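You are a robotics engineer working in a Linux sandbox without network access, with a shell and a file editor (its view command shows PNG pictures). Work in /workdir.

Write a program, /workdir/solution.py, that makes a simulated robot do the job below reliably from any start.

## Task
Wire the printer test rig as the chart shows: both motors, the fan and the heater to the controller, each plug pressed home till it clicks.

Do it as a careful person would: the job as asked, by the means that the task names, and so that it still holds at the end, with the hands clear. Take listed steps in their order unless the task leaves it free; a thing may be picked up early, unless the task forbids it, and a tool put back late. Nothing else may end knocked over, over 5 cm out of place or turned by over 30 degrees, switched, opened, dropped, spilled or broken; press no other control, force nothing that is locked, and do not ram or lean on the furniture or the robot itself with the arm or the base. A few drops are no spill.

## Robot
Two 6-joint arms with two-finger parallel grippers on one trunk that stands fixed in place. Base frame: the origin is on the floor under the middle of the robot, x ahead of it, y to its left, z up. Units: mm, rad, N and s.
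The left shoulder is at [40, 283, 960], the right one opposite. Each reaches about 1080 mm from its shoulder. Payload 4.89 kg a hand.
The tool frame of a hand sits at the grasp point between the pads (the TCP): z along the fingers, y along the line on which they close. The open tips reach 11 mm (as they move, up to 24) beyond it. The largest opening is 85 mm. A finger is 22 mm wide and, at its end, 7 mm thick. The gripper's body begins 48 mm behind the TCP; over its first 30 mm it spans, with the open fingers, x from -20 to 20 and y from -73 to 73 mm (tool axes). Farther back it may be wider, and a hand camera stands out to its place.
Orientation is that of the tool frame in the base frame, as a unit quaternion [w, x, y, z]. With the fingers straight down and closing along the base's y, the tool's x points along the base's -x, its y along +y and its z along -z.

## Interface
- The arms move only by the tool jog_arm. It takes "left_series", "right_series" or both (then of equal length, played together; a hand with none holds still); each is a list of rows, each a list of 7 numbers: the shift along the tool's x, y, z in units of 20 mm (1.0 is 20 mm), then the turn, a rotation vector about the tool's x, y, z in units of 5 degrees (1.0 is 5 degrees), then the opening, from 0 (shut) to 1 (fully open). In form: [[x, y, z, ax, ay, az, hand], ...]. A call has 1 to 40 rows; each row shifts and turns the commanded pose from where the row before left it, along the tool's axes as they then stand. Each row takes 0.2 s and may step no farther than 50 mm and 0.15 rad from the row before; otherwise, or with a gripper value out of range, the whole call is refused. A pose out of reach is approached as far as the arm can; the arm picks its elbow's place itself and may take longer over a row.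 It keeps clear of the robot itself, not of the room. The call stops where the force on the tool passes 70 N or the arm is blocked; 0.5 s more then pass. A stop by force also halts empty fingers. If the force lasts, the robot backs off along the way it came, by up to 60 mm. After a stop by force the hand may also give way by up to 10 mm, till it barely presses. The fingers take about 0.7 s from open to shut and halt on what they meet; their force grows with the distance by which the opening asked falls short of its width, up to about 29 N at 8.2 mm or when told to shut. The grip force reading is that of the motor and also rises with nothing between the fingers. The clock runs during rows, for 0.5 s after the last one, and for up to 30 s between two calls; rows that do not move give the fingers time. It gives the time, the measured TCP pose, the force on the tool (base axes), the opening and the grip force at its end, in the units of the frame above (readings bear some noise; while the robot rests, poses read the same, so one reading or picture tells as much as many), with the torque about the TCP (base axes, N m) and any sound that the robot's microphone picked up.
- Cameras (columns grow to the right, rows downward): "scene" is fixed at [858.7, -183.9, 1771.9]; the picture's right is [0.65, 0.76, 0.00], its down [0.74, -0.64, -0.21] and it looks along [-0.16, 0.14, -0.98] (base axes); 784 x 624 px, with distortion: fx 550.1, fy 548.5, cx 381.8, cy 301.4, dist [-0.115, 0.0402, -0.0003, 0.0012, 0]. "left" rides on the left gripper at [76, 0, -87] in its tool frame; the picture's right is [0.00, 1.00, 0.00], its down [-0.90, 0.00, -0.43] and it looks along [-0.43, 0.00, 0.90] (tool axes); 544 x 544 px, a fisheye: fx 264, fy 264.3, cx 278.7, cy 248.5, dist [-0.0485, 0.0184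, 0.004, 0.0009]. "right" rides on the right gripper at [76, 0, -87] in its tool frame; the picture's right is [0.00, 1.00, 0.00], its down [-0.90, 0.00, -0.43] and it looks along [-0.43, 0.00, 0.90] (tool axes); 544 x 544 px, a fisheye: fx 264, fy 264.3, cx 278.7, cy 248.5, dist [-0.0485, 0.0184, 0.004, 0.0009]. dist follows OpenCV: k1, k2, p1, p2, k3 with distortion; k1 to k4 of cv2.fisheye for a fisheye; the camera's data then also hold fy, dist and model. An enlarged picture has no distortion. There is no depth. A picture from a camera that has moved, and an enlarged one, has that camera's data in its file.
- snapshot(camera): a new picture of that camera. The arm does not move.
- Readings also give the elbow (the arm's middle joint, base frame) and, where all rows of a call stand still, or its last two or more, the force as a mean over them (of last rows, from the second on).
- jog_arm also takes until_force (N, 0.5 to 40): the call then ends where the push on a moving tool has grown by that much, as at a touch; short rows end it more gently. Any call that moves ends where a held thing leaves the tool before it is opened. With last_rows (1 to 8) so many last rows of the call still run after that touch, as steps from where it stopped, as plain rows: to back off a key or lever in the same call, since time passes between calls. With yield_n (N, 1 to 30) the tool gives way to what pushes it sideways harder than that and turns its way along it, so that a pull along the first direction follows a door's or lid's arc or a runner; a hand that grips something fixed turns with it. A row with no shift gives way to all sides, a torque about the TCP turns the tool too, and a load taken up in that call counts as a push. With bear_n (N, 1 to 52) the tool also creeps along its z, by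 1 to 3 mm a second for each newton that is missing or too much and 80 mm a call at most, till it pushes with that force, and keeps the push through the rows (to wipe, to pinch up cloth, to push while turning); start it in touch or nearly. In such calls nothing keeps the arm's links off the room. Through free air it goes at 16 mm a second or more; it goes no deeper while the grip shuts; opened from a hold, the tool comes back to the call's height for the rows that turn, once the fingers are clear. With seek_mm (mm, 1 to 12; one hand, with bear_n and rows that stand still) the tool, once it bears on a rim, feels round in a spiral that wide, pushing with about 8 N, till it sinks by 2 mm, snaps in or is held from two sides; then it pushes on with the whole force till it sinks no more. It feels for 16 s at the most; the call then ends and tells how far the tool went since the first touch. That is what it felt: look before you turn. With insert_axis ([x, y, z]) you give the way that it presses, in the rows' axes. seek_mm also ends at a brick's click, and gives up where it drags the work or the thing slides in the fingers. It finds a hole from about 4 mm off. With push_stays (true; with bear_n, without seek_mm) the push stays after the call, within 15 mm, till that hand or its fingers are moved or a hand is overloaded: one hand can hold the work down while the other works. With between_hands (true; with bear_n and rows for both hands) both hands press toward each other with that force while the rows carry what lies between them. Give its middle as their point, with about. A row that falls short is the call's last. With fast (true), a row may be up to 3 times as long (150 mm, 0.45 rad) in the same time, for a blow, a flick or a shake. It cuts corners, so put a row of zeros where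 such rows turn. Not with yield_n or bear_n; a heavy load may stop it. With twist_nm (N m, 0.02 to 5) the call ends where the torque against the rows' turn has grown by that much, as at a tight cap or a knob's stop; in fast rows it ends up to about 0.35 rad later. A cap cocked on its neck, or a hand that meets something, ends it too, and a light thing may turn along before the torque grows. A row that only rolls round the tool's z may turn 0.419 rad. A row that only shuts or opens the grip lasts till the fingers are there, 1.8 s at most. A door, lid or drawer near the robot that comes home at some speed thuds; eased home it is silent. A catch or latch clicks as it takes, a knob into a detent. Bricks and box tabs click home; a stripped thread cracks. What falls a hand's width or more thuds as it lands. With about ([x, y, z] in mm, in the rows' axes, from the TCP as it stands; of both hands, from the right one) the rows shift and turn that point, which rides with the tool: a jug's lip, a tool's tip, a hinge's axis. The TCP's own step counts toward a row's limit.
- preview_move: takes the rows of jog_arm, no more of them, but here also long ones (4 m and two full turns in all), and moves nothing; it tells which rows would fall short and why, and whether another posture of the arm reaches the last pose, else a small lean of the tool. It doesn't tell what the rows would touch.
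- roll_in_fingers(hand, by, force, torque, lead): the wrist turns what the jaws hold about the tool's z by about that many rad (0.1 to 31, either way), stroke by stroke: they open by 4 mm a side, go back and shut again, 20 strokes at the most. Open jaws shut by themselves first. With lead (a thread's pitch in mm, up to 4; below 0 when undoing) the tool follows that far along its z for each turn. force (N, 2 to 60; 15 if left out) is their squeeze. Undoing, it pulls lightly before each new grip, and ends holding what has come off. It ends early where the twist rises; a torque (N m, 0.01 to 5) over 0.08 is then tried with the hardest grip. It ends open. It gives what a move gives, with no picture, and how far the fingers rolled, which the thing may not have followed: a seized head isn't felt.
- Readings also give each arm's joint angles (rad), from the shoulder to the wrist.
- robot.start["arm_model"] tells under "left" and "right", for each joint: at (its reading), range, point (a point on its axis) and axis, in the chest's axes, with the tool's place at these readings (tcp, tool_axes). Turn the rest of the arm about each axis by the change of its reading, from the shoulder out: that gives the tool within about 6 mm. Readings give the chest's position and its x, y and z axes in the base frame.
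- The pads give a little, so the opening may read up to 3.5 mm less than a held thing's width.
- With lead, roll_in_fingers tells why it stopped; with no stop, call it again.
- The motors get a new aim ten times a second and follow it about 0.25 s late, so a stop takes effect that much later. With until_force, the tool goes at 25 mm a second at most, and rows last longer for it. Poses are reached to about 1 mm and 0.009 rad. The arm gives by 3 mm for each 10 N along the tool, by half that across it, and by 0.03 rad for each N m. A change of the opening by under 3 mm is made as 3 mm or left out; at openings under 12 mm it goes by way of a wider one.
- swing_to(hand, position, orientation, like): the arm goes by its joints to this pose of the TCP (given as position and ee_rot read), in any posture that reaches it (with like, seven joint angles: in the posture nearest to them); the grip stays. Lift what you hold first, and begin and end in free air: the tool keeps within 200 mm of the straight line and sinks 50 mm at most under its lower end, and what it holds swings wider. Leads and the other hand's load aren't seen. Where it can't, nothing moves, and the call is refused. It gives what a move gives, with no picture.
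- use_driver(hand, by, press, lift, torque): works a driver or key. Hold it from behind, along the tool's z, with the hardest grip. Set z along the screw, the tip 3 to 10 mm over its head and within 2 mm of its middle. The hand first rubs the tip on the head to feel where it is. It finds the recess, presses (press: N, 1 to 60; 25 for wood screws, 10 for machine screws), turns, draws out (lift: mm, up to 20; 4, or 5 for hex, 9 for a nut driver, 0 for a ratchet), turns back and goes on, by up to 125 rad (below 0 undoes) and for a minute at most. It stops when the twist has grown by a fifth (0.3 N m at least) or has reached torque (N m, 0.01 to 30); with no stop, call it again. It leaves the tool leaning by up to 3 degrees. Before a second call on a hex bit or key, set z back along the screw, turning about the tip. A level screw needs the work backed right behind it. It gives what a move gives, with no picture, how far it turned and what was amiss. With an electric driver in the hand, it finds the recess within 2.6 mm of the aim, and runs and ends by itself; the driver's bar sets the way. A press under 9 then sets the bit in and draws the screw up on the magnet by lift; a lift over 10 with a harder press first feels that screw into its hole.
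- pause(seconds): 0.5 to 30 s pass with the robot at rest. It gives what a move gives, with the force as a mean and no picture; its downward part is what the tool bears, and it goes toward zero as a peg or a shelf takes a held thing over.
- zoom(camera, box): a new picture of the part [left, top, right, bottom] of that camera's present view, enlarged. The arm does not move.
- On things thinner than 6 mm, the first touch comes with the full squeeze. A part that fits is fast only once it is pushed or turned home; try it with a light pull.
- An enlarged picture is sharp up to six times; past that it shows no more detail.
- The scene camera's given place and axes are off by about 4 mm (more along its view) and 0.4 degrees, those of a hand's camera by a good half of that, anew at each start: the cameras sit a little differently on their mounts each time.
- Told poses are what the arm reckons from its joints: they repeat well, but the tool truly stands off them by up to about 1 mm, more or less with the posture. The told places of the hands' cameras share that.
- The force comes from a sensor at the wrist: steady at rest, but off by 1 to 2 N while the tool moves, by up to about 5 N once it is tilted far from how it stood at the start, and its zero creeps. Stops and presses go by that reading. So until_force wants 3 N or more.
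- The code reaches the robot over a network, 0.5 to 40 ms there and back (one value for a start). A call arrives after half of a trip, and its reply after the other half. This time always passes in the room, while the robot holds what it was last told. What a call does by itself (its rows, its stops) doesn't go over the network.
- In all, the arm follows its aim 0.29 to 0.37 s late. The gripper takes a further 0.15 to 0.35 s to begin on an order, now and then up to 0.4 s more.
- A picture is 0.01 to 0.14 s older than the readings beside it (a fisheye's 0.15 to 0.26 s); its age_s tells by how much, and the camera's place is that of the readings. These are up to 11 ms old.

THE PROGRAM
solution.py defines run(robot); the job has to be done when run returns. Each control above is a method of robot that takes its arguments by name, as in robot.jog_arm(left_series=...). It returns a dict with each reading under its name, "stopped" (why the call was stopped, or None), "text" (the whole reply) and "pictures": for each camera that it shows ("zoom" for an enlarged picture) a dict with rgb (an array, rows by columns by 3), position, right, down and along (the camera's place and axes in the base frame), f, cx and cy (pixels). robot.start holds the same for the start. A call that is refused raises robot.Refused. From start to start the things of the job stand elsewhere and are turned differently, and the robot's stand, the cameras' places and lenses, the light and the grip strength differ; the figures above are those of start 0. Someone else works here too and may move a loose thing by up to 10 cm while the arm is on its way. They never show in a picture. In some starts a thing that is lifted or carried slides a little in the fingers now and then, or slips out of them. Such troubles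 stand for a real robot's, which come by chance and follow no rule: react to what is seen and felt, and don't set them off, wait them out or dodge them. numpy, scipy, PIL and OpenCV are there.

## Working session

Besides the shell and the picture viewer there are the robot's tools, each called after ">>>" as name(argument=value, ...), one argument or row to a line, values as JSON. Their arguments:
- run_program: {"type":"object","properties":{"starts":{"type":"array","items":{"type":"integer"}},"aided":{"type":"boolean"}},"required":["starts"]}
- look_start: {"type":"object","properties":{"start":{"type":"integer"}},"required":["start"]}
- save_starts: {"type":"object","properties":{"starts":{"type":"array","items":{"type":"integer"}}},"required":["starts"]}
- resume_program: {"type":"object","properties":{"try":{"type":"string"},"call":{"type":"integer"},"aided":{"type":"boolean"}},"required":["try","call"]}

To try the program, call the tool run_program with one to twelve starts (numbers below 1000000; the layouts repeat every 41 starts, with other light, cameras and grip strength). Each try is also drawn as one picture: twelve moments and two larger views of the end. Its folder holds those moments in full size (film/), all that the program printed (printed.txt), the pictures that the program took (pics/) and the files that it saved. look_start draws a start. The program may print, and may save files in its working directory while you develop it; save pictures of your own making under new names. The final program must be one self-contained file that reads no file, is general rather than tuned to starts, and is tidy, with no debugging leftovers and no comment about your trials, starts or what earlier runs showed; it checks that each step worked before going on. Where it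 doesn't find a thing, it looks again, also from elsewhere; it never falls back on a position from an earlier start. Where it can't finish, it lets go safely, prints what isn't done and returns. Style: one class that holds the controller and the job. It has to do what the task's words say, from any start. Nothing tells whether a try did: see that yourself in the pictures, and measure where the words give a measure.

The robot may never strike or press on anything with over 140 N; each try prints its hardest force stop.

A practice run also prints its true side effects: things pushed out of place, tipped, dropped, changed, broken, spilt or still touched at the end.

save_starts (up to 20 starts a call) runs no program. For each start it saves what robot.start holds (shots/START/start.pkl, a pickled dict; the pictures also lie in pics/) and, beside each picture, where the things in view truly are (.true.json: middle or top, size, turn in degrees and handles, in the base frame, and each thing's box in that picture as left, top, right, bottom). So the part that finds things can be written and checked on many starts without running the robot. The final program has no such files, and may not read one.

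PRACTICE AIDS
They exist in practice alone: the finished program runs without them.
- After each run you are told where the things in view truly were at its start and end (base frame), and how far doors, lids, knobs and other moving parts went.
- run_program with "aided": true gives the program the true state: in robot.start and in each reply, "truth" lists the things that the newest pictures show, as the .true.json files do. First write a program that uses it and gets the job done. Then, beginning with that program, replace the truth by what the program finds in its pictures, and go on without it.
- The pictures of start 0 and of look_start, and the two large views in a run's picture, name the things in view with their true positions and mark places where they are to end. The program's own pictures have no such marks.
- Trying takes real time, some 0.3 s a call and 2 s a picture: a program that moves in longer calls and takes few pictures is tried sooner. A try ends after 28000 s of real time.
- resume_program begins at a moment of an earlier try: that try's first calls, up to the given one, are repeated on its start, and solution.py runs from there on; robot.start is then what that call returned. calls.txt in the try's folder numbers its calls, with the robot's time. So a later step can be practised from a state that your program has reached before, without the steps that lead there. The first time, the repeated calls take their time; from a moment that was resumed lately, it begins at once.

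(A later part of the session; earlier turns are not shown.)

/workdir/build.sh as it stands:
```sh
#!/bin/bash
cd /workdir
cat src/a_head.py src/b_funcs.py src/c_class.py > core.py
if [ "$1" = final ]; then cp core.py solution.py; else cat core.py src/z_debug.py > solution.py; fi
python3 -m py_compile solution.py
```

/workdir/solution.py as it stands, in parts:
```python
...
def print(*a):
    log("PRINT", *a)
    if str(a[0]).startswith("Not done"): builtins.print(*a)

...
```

```bash
cd /workdir && ./build.sh final && cp -r src backup/src_048 && awk 'length>100' solution.py; python3 -m pyflakes solution.py 2>&1 | head; python3 - <<'E'
import ast,re
s=open('solution.py').read(); t=ast.parse(s)
names=set()
for n in ast.walk(t):
    if isinstance(n,(ast.FunctionDef,ast.ClassDef)): names.add(n.name)
for n in t.body:
    if isinstance(n,ast.Assign):
        for x in ast.walk(n.targets[0]):
            if isinstance(x,ast.Name): names.add(x.id)
    if isinstance(n,(ast.Import,ast.ImportFrom)):
        for a in n.names: names.add(a.asname or a.name)
print([n for n in names if len(re.findall(r'\b'+n+r'\b',s))<2])
print(re.findall(r'open\(|pickle|truth|print\(',s))
E
sed -n 110,405p solution.py
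```

```text
python3.13: No module named pyflakes
['__init__']
['print(', 'print(', 'print(']
def turn_between(first, second):
    """The angle about the upright from one level direction to another."""
    return np.arctan2(np.cross(first, second)[2], first @ second)


def distance_between(first, second):
    return np.linalg.norm(first[:3, 3] - second[:3, 3])


def level(vector):
    return np.multiply(vector, (1, 1, 0))


# Pictures

def project(view, points):
    """Pixels of base frame points. A view is a picture's dict with the camera's pose added."""
    x, y, z = np.moveaxis(apply(np.linalg.inv(view["pose"]), points), -1, 0)
    if view.get("model") == "fisheye":
        radius = np.maximum(np.hypot(x, y), 1e-9)
        angle = np.arctan2(radius, z)
        scale = angle * np.polyval([*view["dist"][::-1], 1], angle ** 2) / radius
        u, v = x * scale, y * scale
    else:
        u, v = x / np.maximum(z, 1.0), y / np.maximum(z, 1.0)
        if view.get("model") == "radial":
            k1, k2, p1, p2, k3 = view["dist"]
            r2 = np.minimum(u * u + v * v, 2.0)
            gain = np.polyval([k3, k2, k1, 1], r2)
            u, v = (u * gain + 2 * p1 * u * v + p2 * (r2 + 2 * u * u),
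                    v * gain + 2 * p2 * u * v + p1 * (r2 + 2 * v * v))
    return np.stack([view["cx"] + view["f"] * u, view["cy"] + view.get("fy", view["f"]) * v], -1)


def plane_grid(half_x, half_y, step):
    """Points of the plane z = 0 round the origin; rows run along y, columns along x."""
    x, y = (np.arange(-round(half / step), round(half / step) + 1) * step
            for half in (half_x, half_y))
    return np.stack([*np.meshgrid(x, y), np.zeros((len(y), len(x)))], -1)


def rectify(view, points, image=None):
    """What the view shows at a grid of base frame points."""
    pixels = project(view, points).astype(np.float32)
    source = view["rgb"] if image is None else image
    return cv2.remap(source, pixels[..., 0], pixels[..., 1], cv2.INTER_LINEAR)


def colour_mask(view, colour):
    """How strongly each pixel shows the colour of that lead, from 0 to 1."""
    full, *ranges = COLOURS[colour]
    rgb = cv2.GaussianBlur(view["rgb"].astype(np.float32), (0, 0), 0.8) / view["white"]
    hue, saturation, value = cv2.split(cv2.cvtColor(rgb.astype(np.float32), cv2.COLOR_RGB2HSV))
    mask = np.any([((hue - low) % 360 < high - low) & (saturation > least)
                   for low, high, least in ranges], 0)
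    chroma = saturation * value
    return (mask & (chroma > 0.05)) * np.minimum(chroma / full, 1)


# The shapes of the plugs, and fitting them to pictures

def ring(radius, z, count=16):
    angles = np.arange(count) * 2 * np.pi / count
    return np.stack([radius * np.sin(angles), radius * np.cos(angles), np.full(count, z)], 1)


def plug_parts(kind):
    """Corners of a plug's convex parts: body, strain relief, a stub of cord and the nose."""
    (high, wide), back = PLUGS[kind]["half"], -PLUGS[kind]["body"]
    if kind == "flat":
        edge = 1.5
        body = np.array([(sx * (high - cx), sy * (wide - cy), z + sz * cz)
                         for sx in (-1, 1) for sy in (-1, 1) for z, sz in ((0, -1), (back, 1))
                         for cx, cy, cz in edge * (1 - np.eye(3))])
        nose = np.array(list(itertools.product((-6, 6), (-4, 4), (0, 12))))
    else:
        body = np.vstack([ring(wide, 0, 6), ring(wide, back + 1.5, 6), ring(wide - 1.5, back, 6)])
        nose = np.vstack([ring(2.85, 0), ring(2.85, 8)])
    relief = np.vstack([ring(3.9, back), ring(2.7, back - 9.6)])
    return body, relief, np.vstack([ring(2.0, back - 9), ring(3.0, back - 16)]), nose


def plug_outline(view, pose, parts):
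    """Points of the plug frame on the outline that the view should show, with their normals."""
    pixels = [project(view, apply(pose, part)).astype(np.float32) for part in parts]
    orders = [cv2.convexHull(corners, returnPoints=False)[:, 0] for corners in pixels]
    points, normals = [], []
    for index in (0, 1):
        others = [pixels[k][orders[k]] for k in range(len(parts)) if k != index]
        for a, b in zip(orders[index], np.roll(orders[index], -1)):
            start, end = parts[index][a], parts[index][b]
            along = pixels[index][b] - pixels[index][a]
            count = max(1, int(np.linalg.norm(end - start) / 1.2))
            for share in (np.arange(count) + 0.5) / count:
                at = tuple(map(float, pixels[index][a] + share * along))
                if all(cv2.pointPolygonTest(hull, at, True) < -3 for hull in others):
                    points.append(start + share * (end - start))
                    normals.append(unit([along[1], -along[0]]))
    return np.array(points).reshape(-1, 3), np.array(normals).reshape(-1, 2)


def edges_near(view, mask, pixels, normals, reach):
    """Distance along each normal to the nearest place where the mask ends; NaN for none."""
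    steps = np.arange(-np.ceil(reach) - 4, np.ceil(reach) + 4.1, 0.5)
    lines = pixels[:, None] + steps[:, None] * normals[:, None]
    where = [lines[..., 1], lines[..., 0]]
    inside = map_coordinates(mask, where, order=1) > 0.5
    ends = inside[:, :-1] & ~inside[:, 1:] & (abs(steps[:-1]) <= reach)
    ends &= ((lines > 2) & (lines < np.array(mask.shape[::-1]) - 3)).all(-1)[:, 1:]
    nearest = np.where(ends, abs(steps[:-1]), np.inf).argmin(1)
    colours = np.stack([map_coordinates(view["smooth"][..., c], where, order=1) for c in range(3)])
    change = np.linalg.norm(np.diff(colours, axis=2), axis=0) ** 4 + 1e-9
    change *= abs(np.arange(len(steps) - 1) - nearest[:, None]) <= 5
    found = change @ (steps[:-1] + 0.25) / change.sum(1)
    return np.where(ends.any(1), found, np.nan)


def fit_outline(views, masks, parts, guess, spread):
    """Draws a shape's outline onto the masks' edges; gives its pose and the share matched."""
    pose, matched = guess, 0.0
    for reach in (5, 4, 3, 2, 1.5, 1, 0.8, 0.8):
        rows, gaps, total = [], [], 0
        for view, mask in zip(views, masks):
            points, normals = plug_outline(view, pose, parts)
            scale = view["f"] / distance_between(pose, view["pose"])
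            pixels = project(view, apply(pose, points))
            gap = edges_near(view, mask, pixels, normals, reach * scale) / scale
            nudged = [project(view, apply(pose @ pose_of(d[:3], d[3:]), points))
                      for d in np.eye(6) * 1e-3]
            slopes = ((np.array(nudged) - pixels) * normals).sum(-1).T / (1e-3 * scale)
            rows.append(slopes[np.isfinite(gap)])
            gaps.append(gap[np.isfinite(gap)])
            total += len(points)
        rows, gaps = np.vstack(rows), np.concatenate(gaps)
        if len(gaps) < 12:
            return guess, 0.0
        step, prior = np.zeros(6), np.diag(1 / np.asarray(spread, float) ** 2)
        for _ in range(4):
            weights = 1 / ((0.3 * reach) ** 2 + (gaps - rows @ step) ** 2) / 3
            step = np.linalg.solve((rows.T * weights) @ rows + prior,
                                   (rows.T * weights) @ gaps - prior @ difference(guess, pose))
        pose = pose @ pose_of(step[:3], step[3:])
        matched = np.sum(abs(gaps - rows @ step) < 0.45) / total
    return pose, matched


def fit_plug(views, colour, kind, guesses, spread):
    """Fits a plug's outline to the views; gives the best pose and the share of outline matched.

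    spread tells how far each of the six parts of the pose may lie from a guess. The plug is
    also tried rolled onto its next face or edge, which the pose given does not tell.
    """
    masks = [np.sign(colour_mask(view, colour)) for view in views]
    rolled = pose_of(turn=np.radians(90 if kind == "flat" else 30) * UP)
    shapes = plug_parts(kind), [apply(rolled, part) for part in plug_parts(kind)]
    return max((fit_outline(views, masks, parts, guess, spread)
                for guess in guesses for parts in shapes), key=lambda fit: fit[1])


def flat_edges(crosswise):
    """Lines along the edges that a flat plug shows from above."""
    high, wide, nose_high, nose_wide, tip_high, tip_wide = (
        (8, 7.5, 4, 6, 2, 5.5) if crosswise else (7.5, 8, 6, 4, 5.5, 1.8))
    low, inner = high - 1.5, wide - 1.5
    lines = [[(x, -y, z), (x, y, z)]
             for x, y, z in ((tip_high, tip_wide, 13), (low, inner, 0), (high, inner, -1.5),
                             (high, inner, -22.5), (low, inner, -24))]
    right = [[(high, inner, -2), (high, inner, -22)],
             [(-low, 4.5, -24), (-low, inner, -24)],
             [(low, inner, 0), (low, wide, -1.5), (low, wide, -3.5)],
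             [(nose_high, nose_wide, 1.5), (nose_high, nose_wide, 11), (tip_high, tip_wide, 13)]]
    return lines + [np.multiply(line, (1, side, 1)) for side in (-1, 1) for line in right]


def round_edges(roll):
    """Lines along the edges that a round plug with its six-sided body shows from above."""
    corners = [(np.cos(a), np.sin(a)) for a in roll + np.radians(np.arange(-150, 151, 60))
               if np.cos(a) > -0.2]
    lines = [[(radius * x, radius * y, z) for x, y in corners]
             for radius, z in ((6.3, -0.25), (6.9, -22.95), (6.15, -24))]
    lines += [[(6.9 * x, 6.9 * y, z) for z in (-1, -22 if x > 0.3 else -3)] for x, y in corners]
    tip = [(0, 2.85 * np.sin(a), 7.2 + 2.8 * np.cos(a)) for a in np.linspace(-1.57, 1.57, 7)]
    return lines + [[(0, -2.85, 3.5), *tip, (0, 2.85, 3.5)]]


def top_edges(kind, roll):
    """Short pieces (start, end) of the edges that a plug, rolled by an angle, shows from above."""
    lines = [[(radius * np.cos(a), radius * np.sin(a), z) for a in np.linspace(-1, 1, 5)]
             for radius, z in ((3.9, -24.4), (2.8, -33.55), (2.2, -34.15))]
    lines += [[(0, side * 3.85, -25), (0, side * 2.8, -33.6)] for side in (-1, 1)]
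    pieces = []
    for line in lines + (flat_edges(roll > 0) if kind == "flat" else round_edges(roll)):
        for start, end in zip(line, line[1:]):
            spacing = 2.5 if abs(end[2] - start[2]) > 5 else 1.0
            count = 2 + int(np.linalg.norm(np.subtract(end, start)) / spacing)
            points = np.linspace(start, end, count)
            pieces += zip(points, points[1:])
    return np.array(pieces)


def fit_held(view, kind, guess):
    """Fits a plug between the fingers by its edges; gives its pose, its roll and their strength.

    The values sought are shifts along the line of sight, sideways and along the plug, in mm,
    then pitch and yaw in degrees.
    """
    light = np.log(view["rgb"].astype(np.float32) + 12)
    centre = guess @ pose_of((0, 0, -12))
    sight = unit(apply(np.linalg.inv(centre), view["pose"][:3, 3]))
    axes = np.array([sight, (0, 1, 0), np.cross(sight, (0, 1, 0))])

    def slopes(blur):
        dy, dx = np.gradient(cv2.GaussianBlur(light, (0, 0), blur) * blur, axis=(0, 1))
        return np.stack([(dx * dx).sum(2), -2 * (dx * dy).sum(2), (dy * dy).sum(2)], -1)

    def poses(values):
        moves = np.tile(np.eye(4), (len(values), 1, 1))
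        moves[:, :3, :3] = Rotation.from_euler("yx", values[:, 3:], degrees=True).as_matrix()
        moves[:, :3, 3] = values[:, :3] @ axes
        return centre @ moves @ pose_of((0, 0, 12))

    def strength(values, pieces, field):
        moved = poses(values)
        turned = np.einsum("nij,kej->nkei", moved[:, :3, :3], pieces)
        ends = project(view, turned + moved[:, None, None, :3, 3])
        middle, (u, v) = ends.mean(2).astype(np.float32), (ends[:, :, 1] - ends[:, :, 0]).T
        terms = cv2.remap(field, middle[..., 0], middle[..., 1], cv2.INTER_LINEAR).T
        across = np.sqrt(abs((terms * (v * v, u * v, u * u)).sum(0)) / (u * u + v * v))
        return (across / (across + 0.1)).mean(0) - 0.0008 * values[:, 0] ** 2

    fields, fits = (slopes(2.0), slopes(1.0)), []
    grid = np.array(list(itertools.product(
        (-4, -2, 0, 2, 4), (-0.5, 0, 0.5), np.arange(-12, 12.1, 0.5), range(-20, 21, 4), (0,))))
    for roll in np.radians((0, 90) if kind == "flat" else (0, 15, 30, 45)):
        pieces = top_edges(kind, roll)
        for values in grid[np.argsort(-strength(grid, pieces, fields[0]))[:3]]:
            for field, size in zip(fields, (1, 0.4)):
                simplex = values + size * np.vstack([np.zeros(5), np.diag([2, 0.3, 0.4, 3, 1.5])])
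                fit = minimize(lambda v: -strength(v[None], pieces, field)[0], values,
                               method="Nelder-Mead",
                               options={"initial_simplex": simplex, "xatol": 0.1})
                values = fit.x
            fits.append((poses(values[None])[0], roll, -fit.fun))
    return max(fits, key=lambda fit: fit[2])


# Finding the leads

def narrow_things(view, points, mask):
    """What a mask shows at a grid of base frame points, less all that is too wide for a lead."""
    flat, step = rectify(view, points, mask), np.linalg.norm(points[0, 1] - points[0, 0])
    disc = cv2.getStructuringElement(cv2.MORPH_ELLIPSE, (int(32 / step),) * 2)
    return flat * (cv2.dilate(cv2.erode(flat, disc), disc, iterations=2) <= 0.2)


def find_plugs(view, colour, frame, half_x, half_y, step, hidden=()):
    """Plugs of a colour that lie in the frame's plane, best first, as (score, pose) pairs.

    hidden lists sets of points whose hulls are left out of the picture.
    """
    mask = colour_mask(view, colour)
    for points in hidden:
        pixels = np.clip(project(view, points), -2000, 2000).astype(np.int32)
        cv2.fillConvexPoly(mask, cv2.convexHull(pixels), 0)
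    grid = plane_grid(half_x, half_y, step)
    flat = narrow_things(view, apply(frame, grid), mask)
    patch = plane_grid(30, 15, 1.5).reshape(-1, 3)
    along, across = patch[:, 0], abs(patch[:, 1])
    parts = ((abs(along) < 10) & (across < 5),
             (along < -14) & (across < 2),
             (along > 17) & (along < 28) & (across < 5),
             (along > -26) & (along < 16) & (across > 11))
    weights = sum(weight * part / part.sum() for weight, part in zip((0.7, 0.3, -0.3, -0.8), parts))
    angles, found = np.radians(np.arange(0, 360, 5)), []
    turned = np.array([apply(pose_of(turn=angle * UP), patch) for angle in angles])
    for _ in range(8):
        bulk = cv2.GaussianBlur(flat, (0, 0), 5.5 / step)
        if bulk.max() < 0.5:
            break
        middle = grid[np.unravel_index(bulk.argmax(), bulk.shape)]
        cells = (turned + middle - grid[0, 0]) / step
        scores = map_coordinates(flat, [cells[..., 1], cells[..., 0]], order=1) @ weights
        best = (scores > scores.max() - 0.01) & (np.cos(angles - angles[scores.argmax()]) > 0.5)
        direction = unit(sum(heading(angle) for angle in angles[best]))
        plug = pose_along(middle + 12.5 * direction, direction, UP)
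        local = apply(np.linalg.inv(plug), grid)
        flat[(abs(local[..., 1]) < 10) & (abs(local[..., 2] + 16) < 20)] = 0
        if scores.max() > 0.5:
            found.append((float(scores.max()), frame @ plug))
    return sorted(found, key=lambda hit: -hit[0])


def leads_at(view, points, colours=COLOURS):
    """Which of a grid of base frame points show a lead of one of the colours."""
    return np.any([narrow_things(view, points, colour_mask(view, colour)) > 0.5
                   for colour in colours], 0)
```

>>> run_program(
  starts=[20,21,22,23,24,25,26,27,28,29,30,31],
)

```text
start 20: the program ran to its end; ended at 898 s after 555 calls; force stops 0; side effects: none; picture: runs/048_start20/film.png
truly, at the start (base frame, mm): red lead middle [448.0, -163.0, 743.0]; red plug middle [352.0, -222.0, 747.0], turned 20.0 degrees; red plug middle [336.0, -181.0, 747.0], turned 29.0 degrees; green lead middle [607.0, -55.0, 743.0]; green plug middle [504.0, -102.0, 747.0], turned 6.0 degrees; green plug middle [494.0, -60.0, 747.0], turned 24.0 degrees; blue lead middle [792.0, -204.0, 742.0]; blue plug middle [904.0, -199.0, 746.0], turned 152.0 degrees; blue plug middle [893.0, -156.0, 746.0], turned -161.0 degrees; yellow lead middle [964.0, -31.0, 742.0]; yellow plug middle [1029.0, 17.0, 746.0], turned 107.0 degrees; yellow plug middle [1025.0, 60.0, 746.0], turned -96.0 degrees; wiring chart middle [728.0, 304.0, 873.0], turned 1.0 degrees
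truly, at the end (base frame, mm): red lead middle [543.0, 58.0, 879.0]; red plug middle [620.0, 32.0, 791.0], turned 0.0 degrees; red plug middle [445.0, 32.0, 790.0], turned 0.0 degrees; green lead middle [600.0, 92.0, 824.0]; green plug middle [660.0, 32.0, 791.0], turned 179.0 degrees; green plug middle [530.0, 32.0, 791.0], turned 0.0 degrees; blue lead middle [760.0, 29.0, 884.0]; blue plug middle [830.0, 32.0, 792.0], turned -94.0 degrees; blue plug middle [700.0, 32.0, 792.0], turned -26.0 degrees; yellow lead middle [797.0, 18.0, 819.0]; yellow plug middle [915.0, 32.0, 792.0], turned -83.0 degrees; yellow plug middle [740.0, 32.0, 792.0], turned -29.0 degrees
fan controller: the plug lay awkwardly and was moved
heater controller: the arm was stopped: stopped in row 3 (right hand): the force on the tool changed by as much as was asked; the commanded pose now lies on the row's line, as far along as the tool got
heater controller: the arm was stopped: stopped in row 8 (right hand): the force on the tool changed by as much as was asked; the commanded pose now lies on the row's line, as far along as the tool got
heater controller: the plug lay awkwardly and was moved

start 21: the program ran to its end; ended at 642 s after 390 calls; force stops 0; side effects: none; picture: runs/048_start21/film.png
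truly, at the start (base frame, mm): red lead middle [487.0, -147.0, 743.0]; red plug middle [374.0, -145.0, 747.0], turned -12.0 degrees; red plug middle [383.0, -102.0, 747.0], turned -4.0 degrees; green lead middle [361.0, 4.0, 743.0]; green plug middle [272.0, 55.0, 747.0], turned -33.0 degrees; green plug middle [291.0, 95.0, 747.0], turned 35.0 degrees; blue lead middle [823.0, -203.0, 742.0]; blue plug middle [934.0, -192.0, 746.0], turned -105.0 degrees; blue plug middle [922.0, -150.0, 746.0], turned -132.0 degrees; yellow lead middle [919.0, 23.0, 742.0]; yellow plug middle [1009.0, 60.0, 746.0], turned 145.0 degrees; yellow plug middle [1000.0, 103.0, 746.0], turned -101.0 degrees; wiring chart middle [584.0, 340.0, 873.0], turned -3.0 degrees
truly, at the end (base frame, mm): red lead middle [513.0, 65.0, 803.0]; red plug middle [570.0, 82.0, 790.0], turned -1.0 degrees; red plug middle [395.0, 82.0, 791.0], turned 0.0 degrees; green lead middle [564.0, 48.0, 795.0]; green plug middle [610.0, 82.0, 790.0], turned 0.0 degrees; green plug middle [480.0, 82.0, 791.0], turned 0.0 degrees; blue lead middle [733.0, 60.0, 799.0]; blue plug middle [650.0, 82.0, 792.0], turned -150.0 degrees; blue plug middle [780.0, 81.0, 792.0], turned -93.0 degrees; yellow lead middle [762.0, 66.0, 801.0]; yellow plug middle [690.0, 82.0, 792.0], turned -140.0 degrees; yellow plug middle [865.0, 81.0, 792.0], turned -82.0 degrees

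start 22: the program ran to its end; ended at 650 s after 406 calls; force stops 0; side effects: none; picture: runs/048_start22/film.png
truly, at the start (base frame, mm): red lead middle [454.0, -180.0, 743.0]; red plug middle [344.0, -204.0, 747.0], turned 1.0 degrees; red plug middle [343.0, -160.0, 747.0], turned 9.0 degrees; green lead middle [336.0, 31.0, 743.0]; green plug middle [295.0, 67.0, 747.0], turned 19.0 degrees; green plug middle [281.0, 109.0, 747.0], turned 38.0 degrees; blue lead middle [752.0, -128.0, 742.0]; blue plug middle [862.0, -149.0, 746.0], turned 139.0 degrees; blue plug middle [861.0, -105.0, 746.0], turned -174.0 degrees; yellow lead middle [832.0, -24.0, 742.0]; yellow plug middle [942.0, -35.0, 746.0], turned -158.0 degrees; yellow plug middle [938.0, 9.0, 746.0], turned 180.0 degrees; wiring chart middle [712.0, 331.0, 873.0], turned -2.0 degrees
truly, at the end (base frame, mm): red lead middle [521.0, 94.0, 818.0]; red plug middle [570.0, 82.0, 790.0], turned 1.0 degrees; red plug middle [395.0, 82.0, 791.0], turned 0.0 degrees; green lead middle [581.0, 90.0, 811.0]; green plug middle [480.0, 82.0, 791.0], turned 0.0 degrees; green plug middle [610.0, 82.0, 790.0], turned 0.0 degrees; blue lead middle [708.0, 141.0, 818.0]; blue plug middle [650.0, 81.0, 792.0], turned -151.0 degrees; blue plug middle [780.0, 82.0, 792.0], turned -89.0 degrees; yellow lead middle [770.0, 104.0, 815.0]; yellow plug middle [690.0, 82.0, 792.0], turned -151.0 degrees; yellow plug middle [865.0, 81.0, 792.0], turned -66.0 degrees
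Y motor controller: the plug lay awkwardly and was moved

start 23: the program ran to its end; ended at 578 s after 375 calls; force stops 0; side effects: none; picture: runs/048_start23/film.png
truly, at the start (base frame, mm): red lead middle [466.0, -196.0, 743.0]; red plug middle [353.0, -184.0, 747.0], turned -16.0 degrees; red plug middle [366.0, -142.0, 747.0], turned -7.0 degrees; green lead middle [498.0, -49.0, 743.0]; green plug middle [386.0, -65.0, 747.0], turned -10.0 degrees; green plug middle [388.0, -21.0, 747.0], turned 8.0 degrees; blue lead middle [828.0, -169.0, 742.0]; blue plug middle [939.0, -159.0, 746.0], turned 154.0 degrees; blue plug middle [927.0, -117.0, 746.0], turned -159.0 degrees; yellow lead middle [816.0, -15.0, 742.0]; yellow plug middle [911.0, -73.0, 746.0], turned 176.0 degrees; yellow plug middle [926.0, -31.0, 746.0], turned 154.0 degrees; wiring chart middle [578.0, 342.0, 873.0], turned 5.0 degrees
truly, at the end (base frame, mm): red lead middle [504.0, 109.0, 829.0]; red plug middle [570.0, 82.0, 790.0], turned 0.0 degrees; red plug middle [395.0, 82.0, 791.0], turned 0.0 degrees; green lead middle [563.0, 129.0, 864.0]; green plug middle [610.0, 82.0, 791.0], turned 0.0 degrees; green plug middle [480.0, 82.0, 790.0], turned 0.0 degrees; blue lead middle [739.0, 55.0, 799.0]; blue plug middle [650.0, 81.0, 792.0], turned 179.0 degrees; blue plug middle [780.0, 82.0, 792.0], turned -91.0 degrees; yellow lead middle [769.0, 68.0, 812.0]; yellow plug middle [690.0, 82.0, 792.0], turned -150.0 degrees; yellow plug middle [865.0, 81.0, 792.0], turned -90.0 degrees

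start 24: the program ran to its end; ended at 738 s after 475 calls; force stops 0; side effects: none; picture: runs/048_start24/film.png
truly, at the start (base frame, mm): red lead middle [484.0, -142.0, 743.0]; red plug middle [385.0, -196.0, 747.0], turned 17.0 degrees; red plug middle [372.0, -155.0, 747.0], turned 26.0 degrees; green lead middle [577.0, -58.0, 743.0]; green plug middle [471.0, -96.0, 747.0], turned 1.0 degrees; green plug middle [464.0, -52.0, 747.0], turned 19.0 degrees; blue lead middle [800.0, -227.0, 742.0]; blue plug middle [909.0, -252.0, 746.0], turned 136.0 degrees; blue plug middle [910.0, -208.0, 746.0], turned -99.0 degrees; yellow lead middle [913.0, -158.0, 742.0]; yellow plug middle [1022.0, -124.0, 746.0], turned -137.0 degrees; yellow plug middle [995.0, -89.0, 746.0], turned -131.0 degrees; wiring chart middle [668.0, 293.0, 873.0], turned 5.0 degrees
truly, at the end (base frame, mm): red lead middle [608.0, 53.0, 814.0]; red plug middle [670.0, 32.0, 790.0], turned 0.0 degrees; red plug middle [495.0, 32.0, 790.0], turned 0.0 degrees; green lead middle [658.0, 77.0, 821.0]; green plug middle [580.0, 32.0, 791.0], turned 1.0 degrees; green plug middle [710.0, 32.0, 790.0], turned -180.0 degrees; blue lead middle [809.0, 12.0, 792.0]; blue plug middle [880.0, 32.0, 792.0], turned -86.0 degrees; blue plug middle [750.0, 31.0, 793.0], turned 60.0 degrees; yellow lead middle [876.0, 28.0, 824.0]; yellow plug middle [790.0, 32.0, 792.0], turned -88.0 degrees; yellow plug middle [965.0, 32.0, 792.0], turned -111.0 degrees
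Y motor device: something is in the fingers' way
Y motor device: the plug lay awkwardly and was moved
fan controller: the plug lay awkwardly and was moved
fan controller: the plug lay awkwardly and was moved

start 25: the program ran to its end; ended at 721 s after 439 calls; force stops 0; side effects: none; picture: runs/048_start25/film.png
truly, at the start (base frame, mm): red lead middle [554.0, -10.0, 744.0]; red plug middle [469.0, -85.0, 747.0], turned -158.0 degrees; red plug middle [448.0, -47.0, 748.0], turned 30.0 degrees; green lead middle [495.0, -27.0, 744.0]; green plug middle [387.0, 9.0, 747.0], turned 46.0 degrees; green plug middle [410.0, 47.0, 747.0], turned 81.0 degrees; blue lead middle [904.0, -116.0, 742.0]; blue plug middle [1016.0, -124.0, 746.0], turned 145.0 degrees; blue plug middle [1010.0, -80.0, 746.0], turned -168.0 degrees; yellow lead middle [861.0, 40.0, 742.0]; yellow plug middle [967.0, 8.0, 746.0], turned -170.0 degrees; yellow plug middle [971.0, 51.0, 746.0], turned 168.0 degrees; wiring chart middle [584.0, 391.0, 873.0], turned 5.0 degrees
truly, at the end (base frame, mm): red lead middle [560.0, 104.0, 805.0]; red plug middle [620.0, 132.0, 790.0], turned 0.0 degrees; red plug middle [445.0, 132.0, 791.0], turned 179.0 degrees; green lead middle [577.0, 110.0, 798.0]; green plug middle [660.0, 132.0, 790.0], turned -180.0 degrees; green plug middle [530.0, 132.0, 790.0], turned 0.0 degrees; blue lead middle [757.0, 188.0, 817.0]; blue plug middle [700.0, 132.0, 792.0], turned -150.0 degrees; blue plug middle [830.0, 131.0, 792.0], turned -83.0 degrees; yellow lead middle [809.0, 134.0, 804.0]; yellow plug middle [740.0, 132.0, 792.0], turned -146.0 degrees; yellow plug middle [915.0, 131.0, 793.0], turned -97.0 degrees
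X motor device: the plug lay awkwardly and was moved
X motor controller: the plug lay awkwardly and was moved

start 26: the program ran to its end; ended at 621 s after 402 calls; force stops 0; side effects: none; picture: runs/048_start26/film.png
truly, at the start (base frame, mm): red lead middle [532.0, -220.0, 743.0]; red plug middle [423.0, -248.0, 747.0], turned 3.0 degrees; red plug middle [420.0, -204.0, 747.0], turned 12.0 degrees; green lead middle [423.0, -61.0, 743.0]; green plug middle [322.0, -114.0, 747.0], turned 9.0 degrees; green plug middle [310.0, -72.0, 747.0], turned 27.0 degrees; blue lead middle [894.0, -178.0, 742.0]; blue plug middle [1005.0, -187.0, 746.0], turned 145.0 degrees; blue plug middle [1000.0, -143.0, 746.0], turned -168.0 degrees; yellow lead middle [801.0, -88.0, 742.0]; yellow plug middle [910.0, -108.0, 746.0], turned -163.0 degrees; yellow plug middle [909.0, -64.0, 746.0], turned 175.0 degrees; wiring chart middle [587.0, 292.0, 873.0], turned 5.0 degrees
truly, at the end (base frame, mm): red lead middle [508.0, 57.0, 813.0]; red plug middle [570.0, 32.0, 790.0], turned 0.0 degrees; red plug middle [395.0, 32.0, 791.0], turned 0.0 degrees; green lead middle [571.0, 84.0, 818.0]; green plug middle [610.0, 32.0, 790.0], turned 0.0 degrees; green plug middle [480.0, 32.0, 790.0], turned 0.0 degrees; blue lead middle [706.0, 89.0, 816.0]; blue plug middle [650.0, 32.0, 792.0], turned -148.0 degrees; blue plug middle [780.0, 32.0, 792.0], turned -89.0 degrees; yellow lead middle [760.0, 33.0, 805.0]; yellow plug middle [690.0, 31.0, 792.0], turned -150.0 degrees; yellow plug middle [865.0, 32.0, 792.0], turned -89.0 degrees
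fan controller: the plug lay awkwardly and was moved

start 27: the program ran to its end; ended at 751 s after 465 calls; force stops 0; side effects: none; picture: runs/048_start27/film.png
truly, at the start (base frame, mm): red lead middle [457.0, -98.0, 743.0]; red plug middle [347.0, -125.0, 747.0], turned 158.0 degrees; red plug middle [346.0, -82.0, 747.0], turned -15.0 degrees; green lead middle [455.0, -44.0, 744.0]; green plug middle [342.0, -36.0, 747.0], turned -66.0 degrees; green plug middle [354.0, 4.0, 747.0], turned -81.0 degrees; blue lead middle [907.0, -19.0, 742.0]; blue plug middle [1016.0, -46.0, 746.0], turned 135.0 degrees; blue plug middle [1017.0, -2.0, 746.0], turned -169.0 degrees; yellow lead middle [931.0, 46.0, 744.0]; yellow plug middle [978.0, 69.0, 746.0], turned -36.0 degrees; yellow plug middle [1001.0, 107.0, 746.0], turned -135.0 degrees; wiring chart middle [612.0, 341.0, 873.0], turned -4.0 degrees
truly, at the end (base frame, mm): red lead middle [501.0, 131.0, 844.0]; red plug middle [570.0, 82.0, 791.0], turned 0.0 degrees; red plug middle [395.0, 82.0, 791.0], turned 1.0 degrees; green lead middle [559.0, 58.0, 797.0]; green plug middle [610.0, 82.0, 790.0], turned 180.0 degrees; green plug middle [480.0, 82.0, 790.0], turned 0.0 degrees; blue lead middle [702.0, 65.0, 793.0]; blue plug middle [650.0, 81.0, 793.0], turned -108.0 degrees; blue plug middle [780.0, 82.0, 792.0], turned -90.0 degrees; yellow lead middle [754.0, 75.0, 799.0]; yellow plug middle [690.0, 82.0, 792.0], turned -76.0 degrees; yellow plug middle [865.0, 82.0, 792.0], turned -89.0 degrees
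Y motor controller: the plug lay awkwardly and was moved
fan controller: the plug lay awkwardly and was moved
heater device: the plug lay awkwardly and was moved

start 28: the program ran to its end; ended at 571 s after 371 calls; force stops 0; side effects: none; picture: runs/048_start28/film.png
truly, at the start (base frame, mm): red lead middle [540.0, -126.0, 743.0]; red plug middle [437.0, -173.0, 747.0], turned 13.0 degrees; red plug middle [427.0, -130.0, 747.0], turned 22.0 degrees; green lead middle [380.0, 8.0, 743.0]; green plug middle [279.0, 26.0, 747.0], turned -14.0 degrees; green plug middle [283.0, 70.0, 747.0], turned 52.0 degrees; blue lead middle [729.0, -154.0, 742.0]; blue plug middle [834.0, -192.0, 746.0], turned 129.0 degrees; blue plug middle [840.0, -149.0, 746.0], turned 176.0 degrees; yellow lead middle [750.0, 5.0, 742.0]; yellow plug middle [840.0, -48.0, 746.0], turned 130.0 degrees; yellow plug middle [863.0, -11.0, 746.0], turned 161.0 degrees; wiring chart middle [550.0, 330.0, 873.0], turned 0.0 degrees
truly, at the end (base frame, mm): red lead middle [507.0, 105.0, 810.0]; red plug middle [570.0, 82.0, 790.0], turned 0.0 degrees; red plug middle [395.0, 82.0, 791.0], turned 1.0 degrees; green lead middle [565.0, 119.0, 813.0]; green plug middle [610.0, 82.0, 791.0], turned 0.0 degrees; green plug middle [480.0, 82.0, 790.0], turned 1.0 degrees; blue lead middle [708.0, 142.0, 821.0]; blue plug middle [650.0, 82.0, 792.0], turned -150.0 degrees; blue plug middle [780.0, 82.0, 792.0], turned -90.0 degrees; yellow lead middle [771.0, 136.0, 854.0]; yellow plug middle [690.0, 82.0, 792.0], turned -147.0 degrees; yellow plug middle [865.0, 82.0, 792.0], turned -88.0 degrees

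start 29: the program ran to its end; ended at 631 s after 401 calls; force stops 0; side effects: none; picture: runs/048_start29/film.png
truly, at the start (base frame, mm): red lead middle [400.0, -101.0, 743.0]; red plug middle [304.0, -162.0, 747.0], turned 21.0 degrees; red plug middle [288.0, -121.0, 747.0], turned 30.0 degrees; green lead middle [355.0, 11.0, 743.0]; green plug middle [290.0, 56.0, 747.0], turned -3.0 degrees; green plug middle [291.0, 100.0, 747.0], turned 33.0 degrees; blue lead middle [795.0, -193.0, 742.0]; blue plug middle [905.0, -174.0, 746.0], turned 169.0 degrees; blue plug middle [890.0, -133.0, 746.0], turned -153.0 degrees; yellow lead middle [804.0, 3.0, 742.0]; yellow plug middle [893.0, -53.0, 746.0], turned 140.0 degrees; yellow plug middle [916.0, -16.0, 746.0], turned 156.0 degrees; wiring chart middle [574.0, 341.0, 873.0], turned -2.0 degrees
truly, at the end (base frame, mm): red lead middle [507.0, 104.0, 811.0]; red plug middle [570.0, 82.0, 791.0], turned 1.0 degrees; red plug middle [395.0, 82.0, 790.0], turned 0.0 degrees; green lead middle [559.0, 126.0, 812.0]; green plug middle [610.0, 82.0, 790.0], turned -180.0 degrees; green plug middle [480.0, 82.0, 791.0], turned 0.0 degrees; blue lead middle [736.0, 57.0, 797.0]; blue plug middle [650.0, 82.0, 792.0], turned -150.0 degrees; blue plug middle [780.0, 82.0, 792.0], turned -92.0 degrees; yellow lead middle [767.0, 64.0, 807.0]; yellow plug middle [690.0, 82.0, 792.0], turned -153.0 degrees; yellow plug middle [865.0, 82.0, 792.0], turned -89.0 degrees
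Y motor controller: the plug lay awkwardly and was moved

start 30: the program ran to its end; ended at 622 s after 399 calls; force stops 0; side effects: none; picture: runs/048_start30/film.png
truly, at the start (base frame, mm): red lead middle [449.0, -234.0, 743.0]; red plug middle [347.0, -184.0, 747.0], turned -33.0 degrees; red plug middle [374.0, -149.0, 747.0], turned -25.0 degrees; green lead middle [527.0, -80.0, 743.0]; green plug middle [414.0, -86.0, 747.0], turned -16.0 degrees; green plug middle [420.0, -42.0, 747.0], turned 2.0 degrees; blue lead middle [909.0, -91.0, 742.0]; blue plug middle [1018.0, -111.0, 746.0], turned 137.0 degrees; blue plug middle [1018.0, -68.0, 746.0], turned -167.0 degrees; yellow lead middle [890.0, -36.0, 744.0]; yellow plug middle [965.0, -11.0, 746.0], turned 47.0 degrees; yellow plug middle [975.0, 32.0, 746.0], turned -114.0 degrees; wiring chart middle [587.0, 291.0, 873.0], turned -5.0 degrees
truly, at the end (base frame, mm): red lead middle [491.0, 45.0, 884.0]; red plug middle [570.0, 32.0, 790.0], turned 1.0 degrees; red plug middle [395.0, 32.0, 790.0], turned 1.0 degrees; green lead middle [550.0, 89.0, 816.0]; green plug middle [610.0, 32.0, 791.0], turned 179.0 degrees; green plug middle [480.0, 32.0, 790.0], turned 0.0 degrees; blue lead middle [704.0, 28.0, 796.0]; blue plug middle [650.0, 32.0, 792.0], turned -90.0 degrees; blue plug middle [780.0, 32.0, 792.0], turned -89.0 degrees; yellow lead middle [753.0, 49.0, 809.0]; yellow plug middle [690.0, 32.0, 792.0], turned -85.0 degrees; yellow plug middle [865.0, 31.0, 792.0], turned -89.0 degrees
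fan controller: the plug lay awkwardly and was moved

start 31: the program ran to its end; ended at 627 s after 402 calls; force stops 0; side effects: none; picture: runs/048_start31/film.png
truly, at the start (base frame, mm): red lead middle [423.0, -126.0, 743.0]; red plug middle [321.0, -174.0, 747.0], turned 13.0 degrees; red plug middle [310.0, -131.0, 747.0], turned 22.0 degrees; green lead middle [342.0, 27.0, 743.0]; green plug middle [290.0, 52.0, 747.0], turned 31.0 degrees; green plug middle [267.0, 89.0, 747.0], turned 47.0 degrees; blue lead middle [849.0, -187.0, 742.0]; blue plug middle [960.0, -174.0, 746.0], turned 156.0 degrees; blue plug middle [947.0, -133.0, 746.0], turned -157.0 degrees; yellow lead middle [877.0, 14.0, 742.0]; yellow plug middle [976.0, 10.0, 746.0], turned 126.0 degrees; yellow plug middle [984.0, 53.0, 746.0], turned -113.0 degrees; wiring chart middle [617.0, 344.0, 873.0], turned 5.0 degrees
truly, at the end (base frame, mm): red lead middle [501.0, 131.0, 839.0]; red plug middle [570.0, 82.0, 790.0], turned 0.0 degrees; red plug middle [395.0, 82.0, 791.0], turned 0.0 degrees; green lead middle [565.0, 44.0, 792.0]; green plug middle [610.0, 82.0, 790.0], turned 0.0 degrees; green plug middle [480.0, 82.0, 791.0], turned -1.0 degrees; blue lead middle [739.0, 63.0, 809.0]; blue plug middle [650.0, 81.0, 793.0], turned -180.0 degrees; blue plug middle [780.0, 81.0, 793.0], turned -94.0 degrees; yellow lead middle [762.0, 58.0, 795.0]; yellow plug middle [690.0, 81.0, 792.0], turned -123.0 degrees; yellow plug middle [865.0, 82.0, 792.0], turned -87.0 degrees
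Y motor controller: the plug lay awkwardly and was moved
```

```bash
cd /workdir && ls && wc -l solution.py && ls runs | tail -15 && md5sum solution.py && grep -n "open(\|pickle\|truth\|imwrite\|\.save(" solution.py
```

```text
__pycache__
backup
build.sh
core.py
pics
runs
shots
solution.py
src
start0
v
xl.py
1522 solution.py
045_start215
046_start215
047_start215
048_start20
048_start21
048_start22
048_start23
048_start24
048_start25
048_start26
048_start27
048_start28
048_start29
048_start30
048_start31
143cbf4e857dfac7e50648fb0552fc59  solution.py
```

```bash
cd /workdir && ls runs/048_start20 && cat runs/048_start20/printed.txt && echo ---- && cat runs/048_start24/printed.txt
```

```text
calls.txt
film
film.png
pics
printed.txt
solution.py
fan controller: the plug lay awkwardly and was moved
heater controller: the arm was stopped: stopped in row 3 (right hand): the force on the tool changed by as much as was asked; the commanded pose now lies on the row's line, as far along as the tool got
heater controller: the arm was stopped: stopped in row 8 (right hand): the force on the tool changed by as much as was asked; the commanded pose now lies on the row's line, as far along as the tool got
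heater controller: the plug lay awkwardly and was moved
----
Y motor device: something is in the fingers' way
Y motor device: the plug lay awkwardly and was moved
fan controller: the plug lay awkwardly and was moved
fan controller: the plug lay awkwardly and was moved
```

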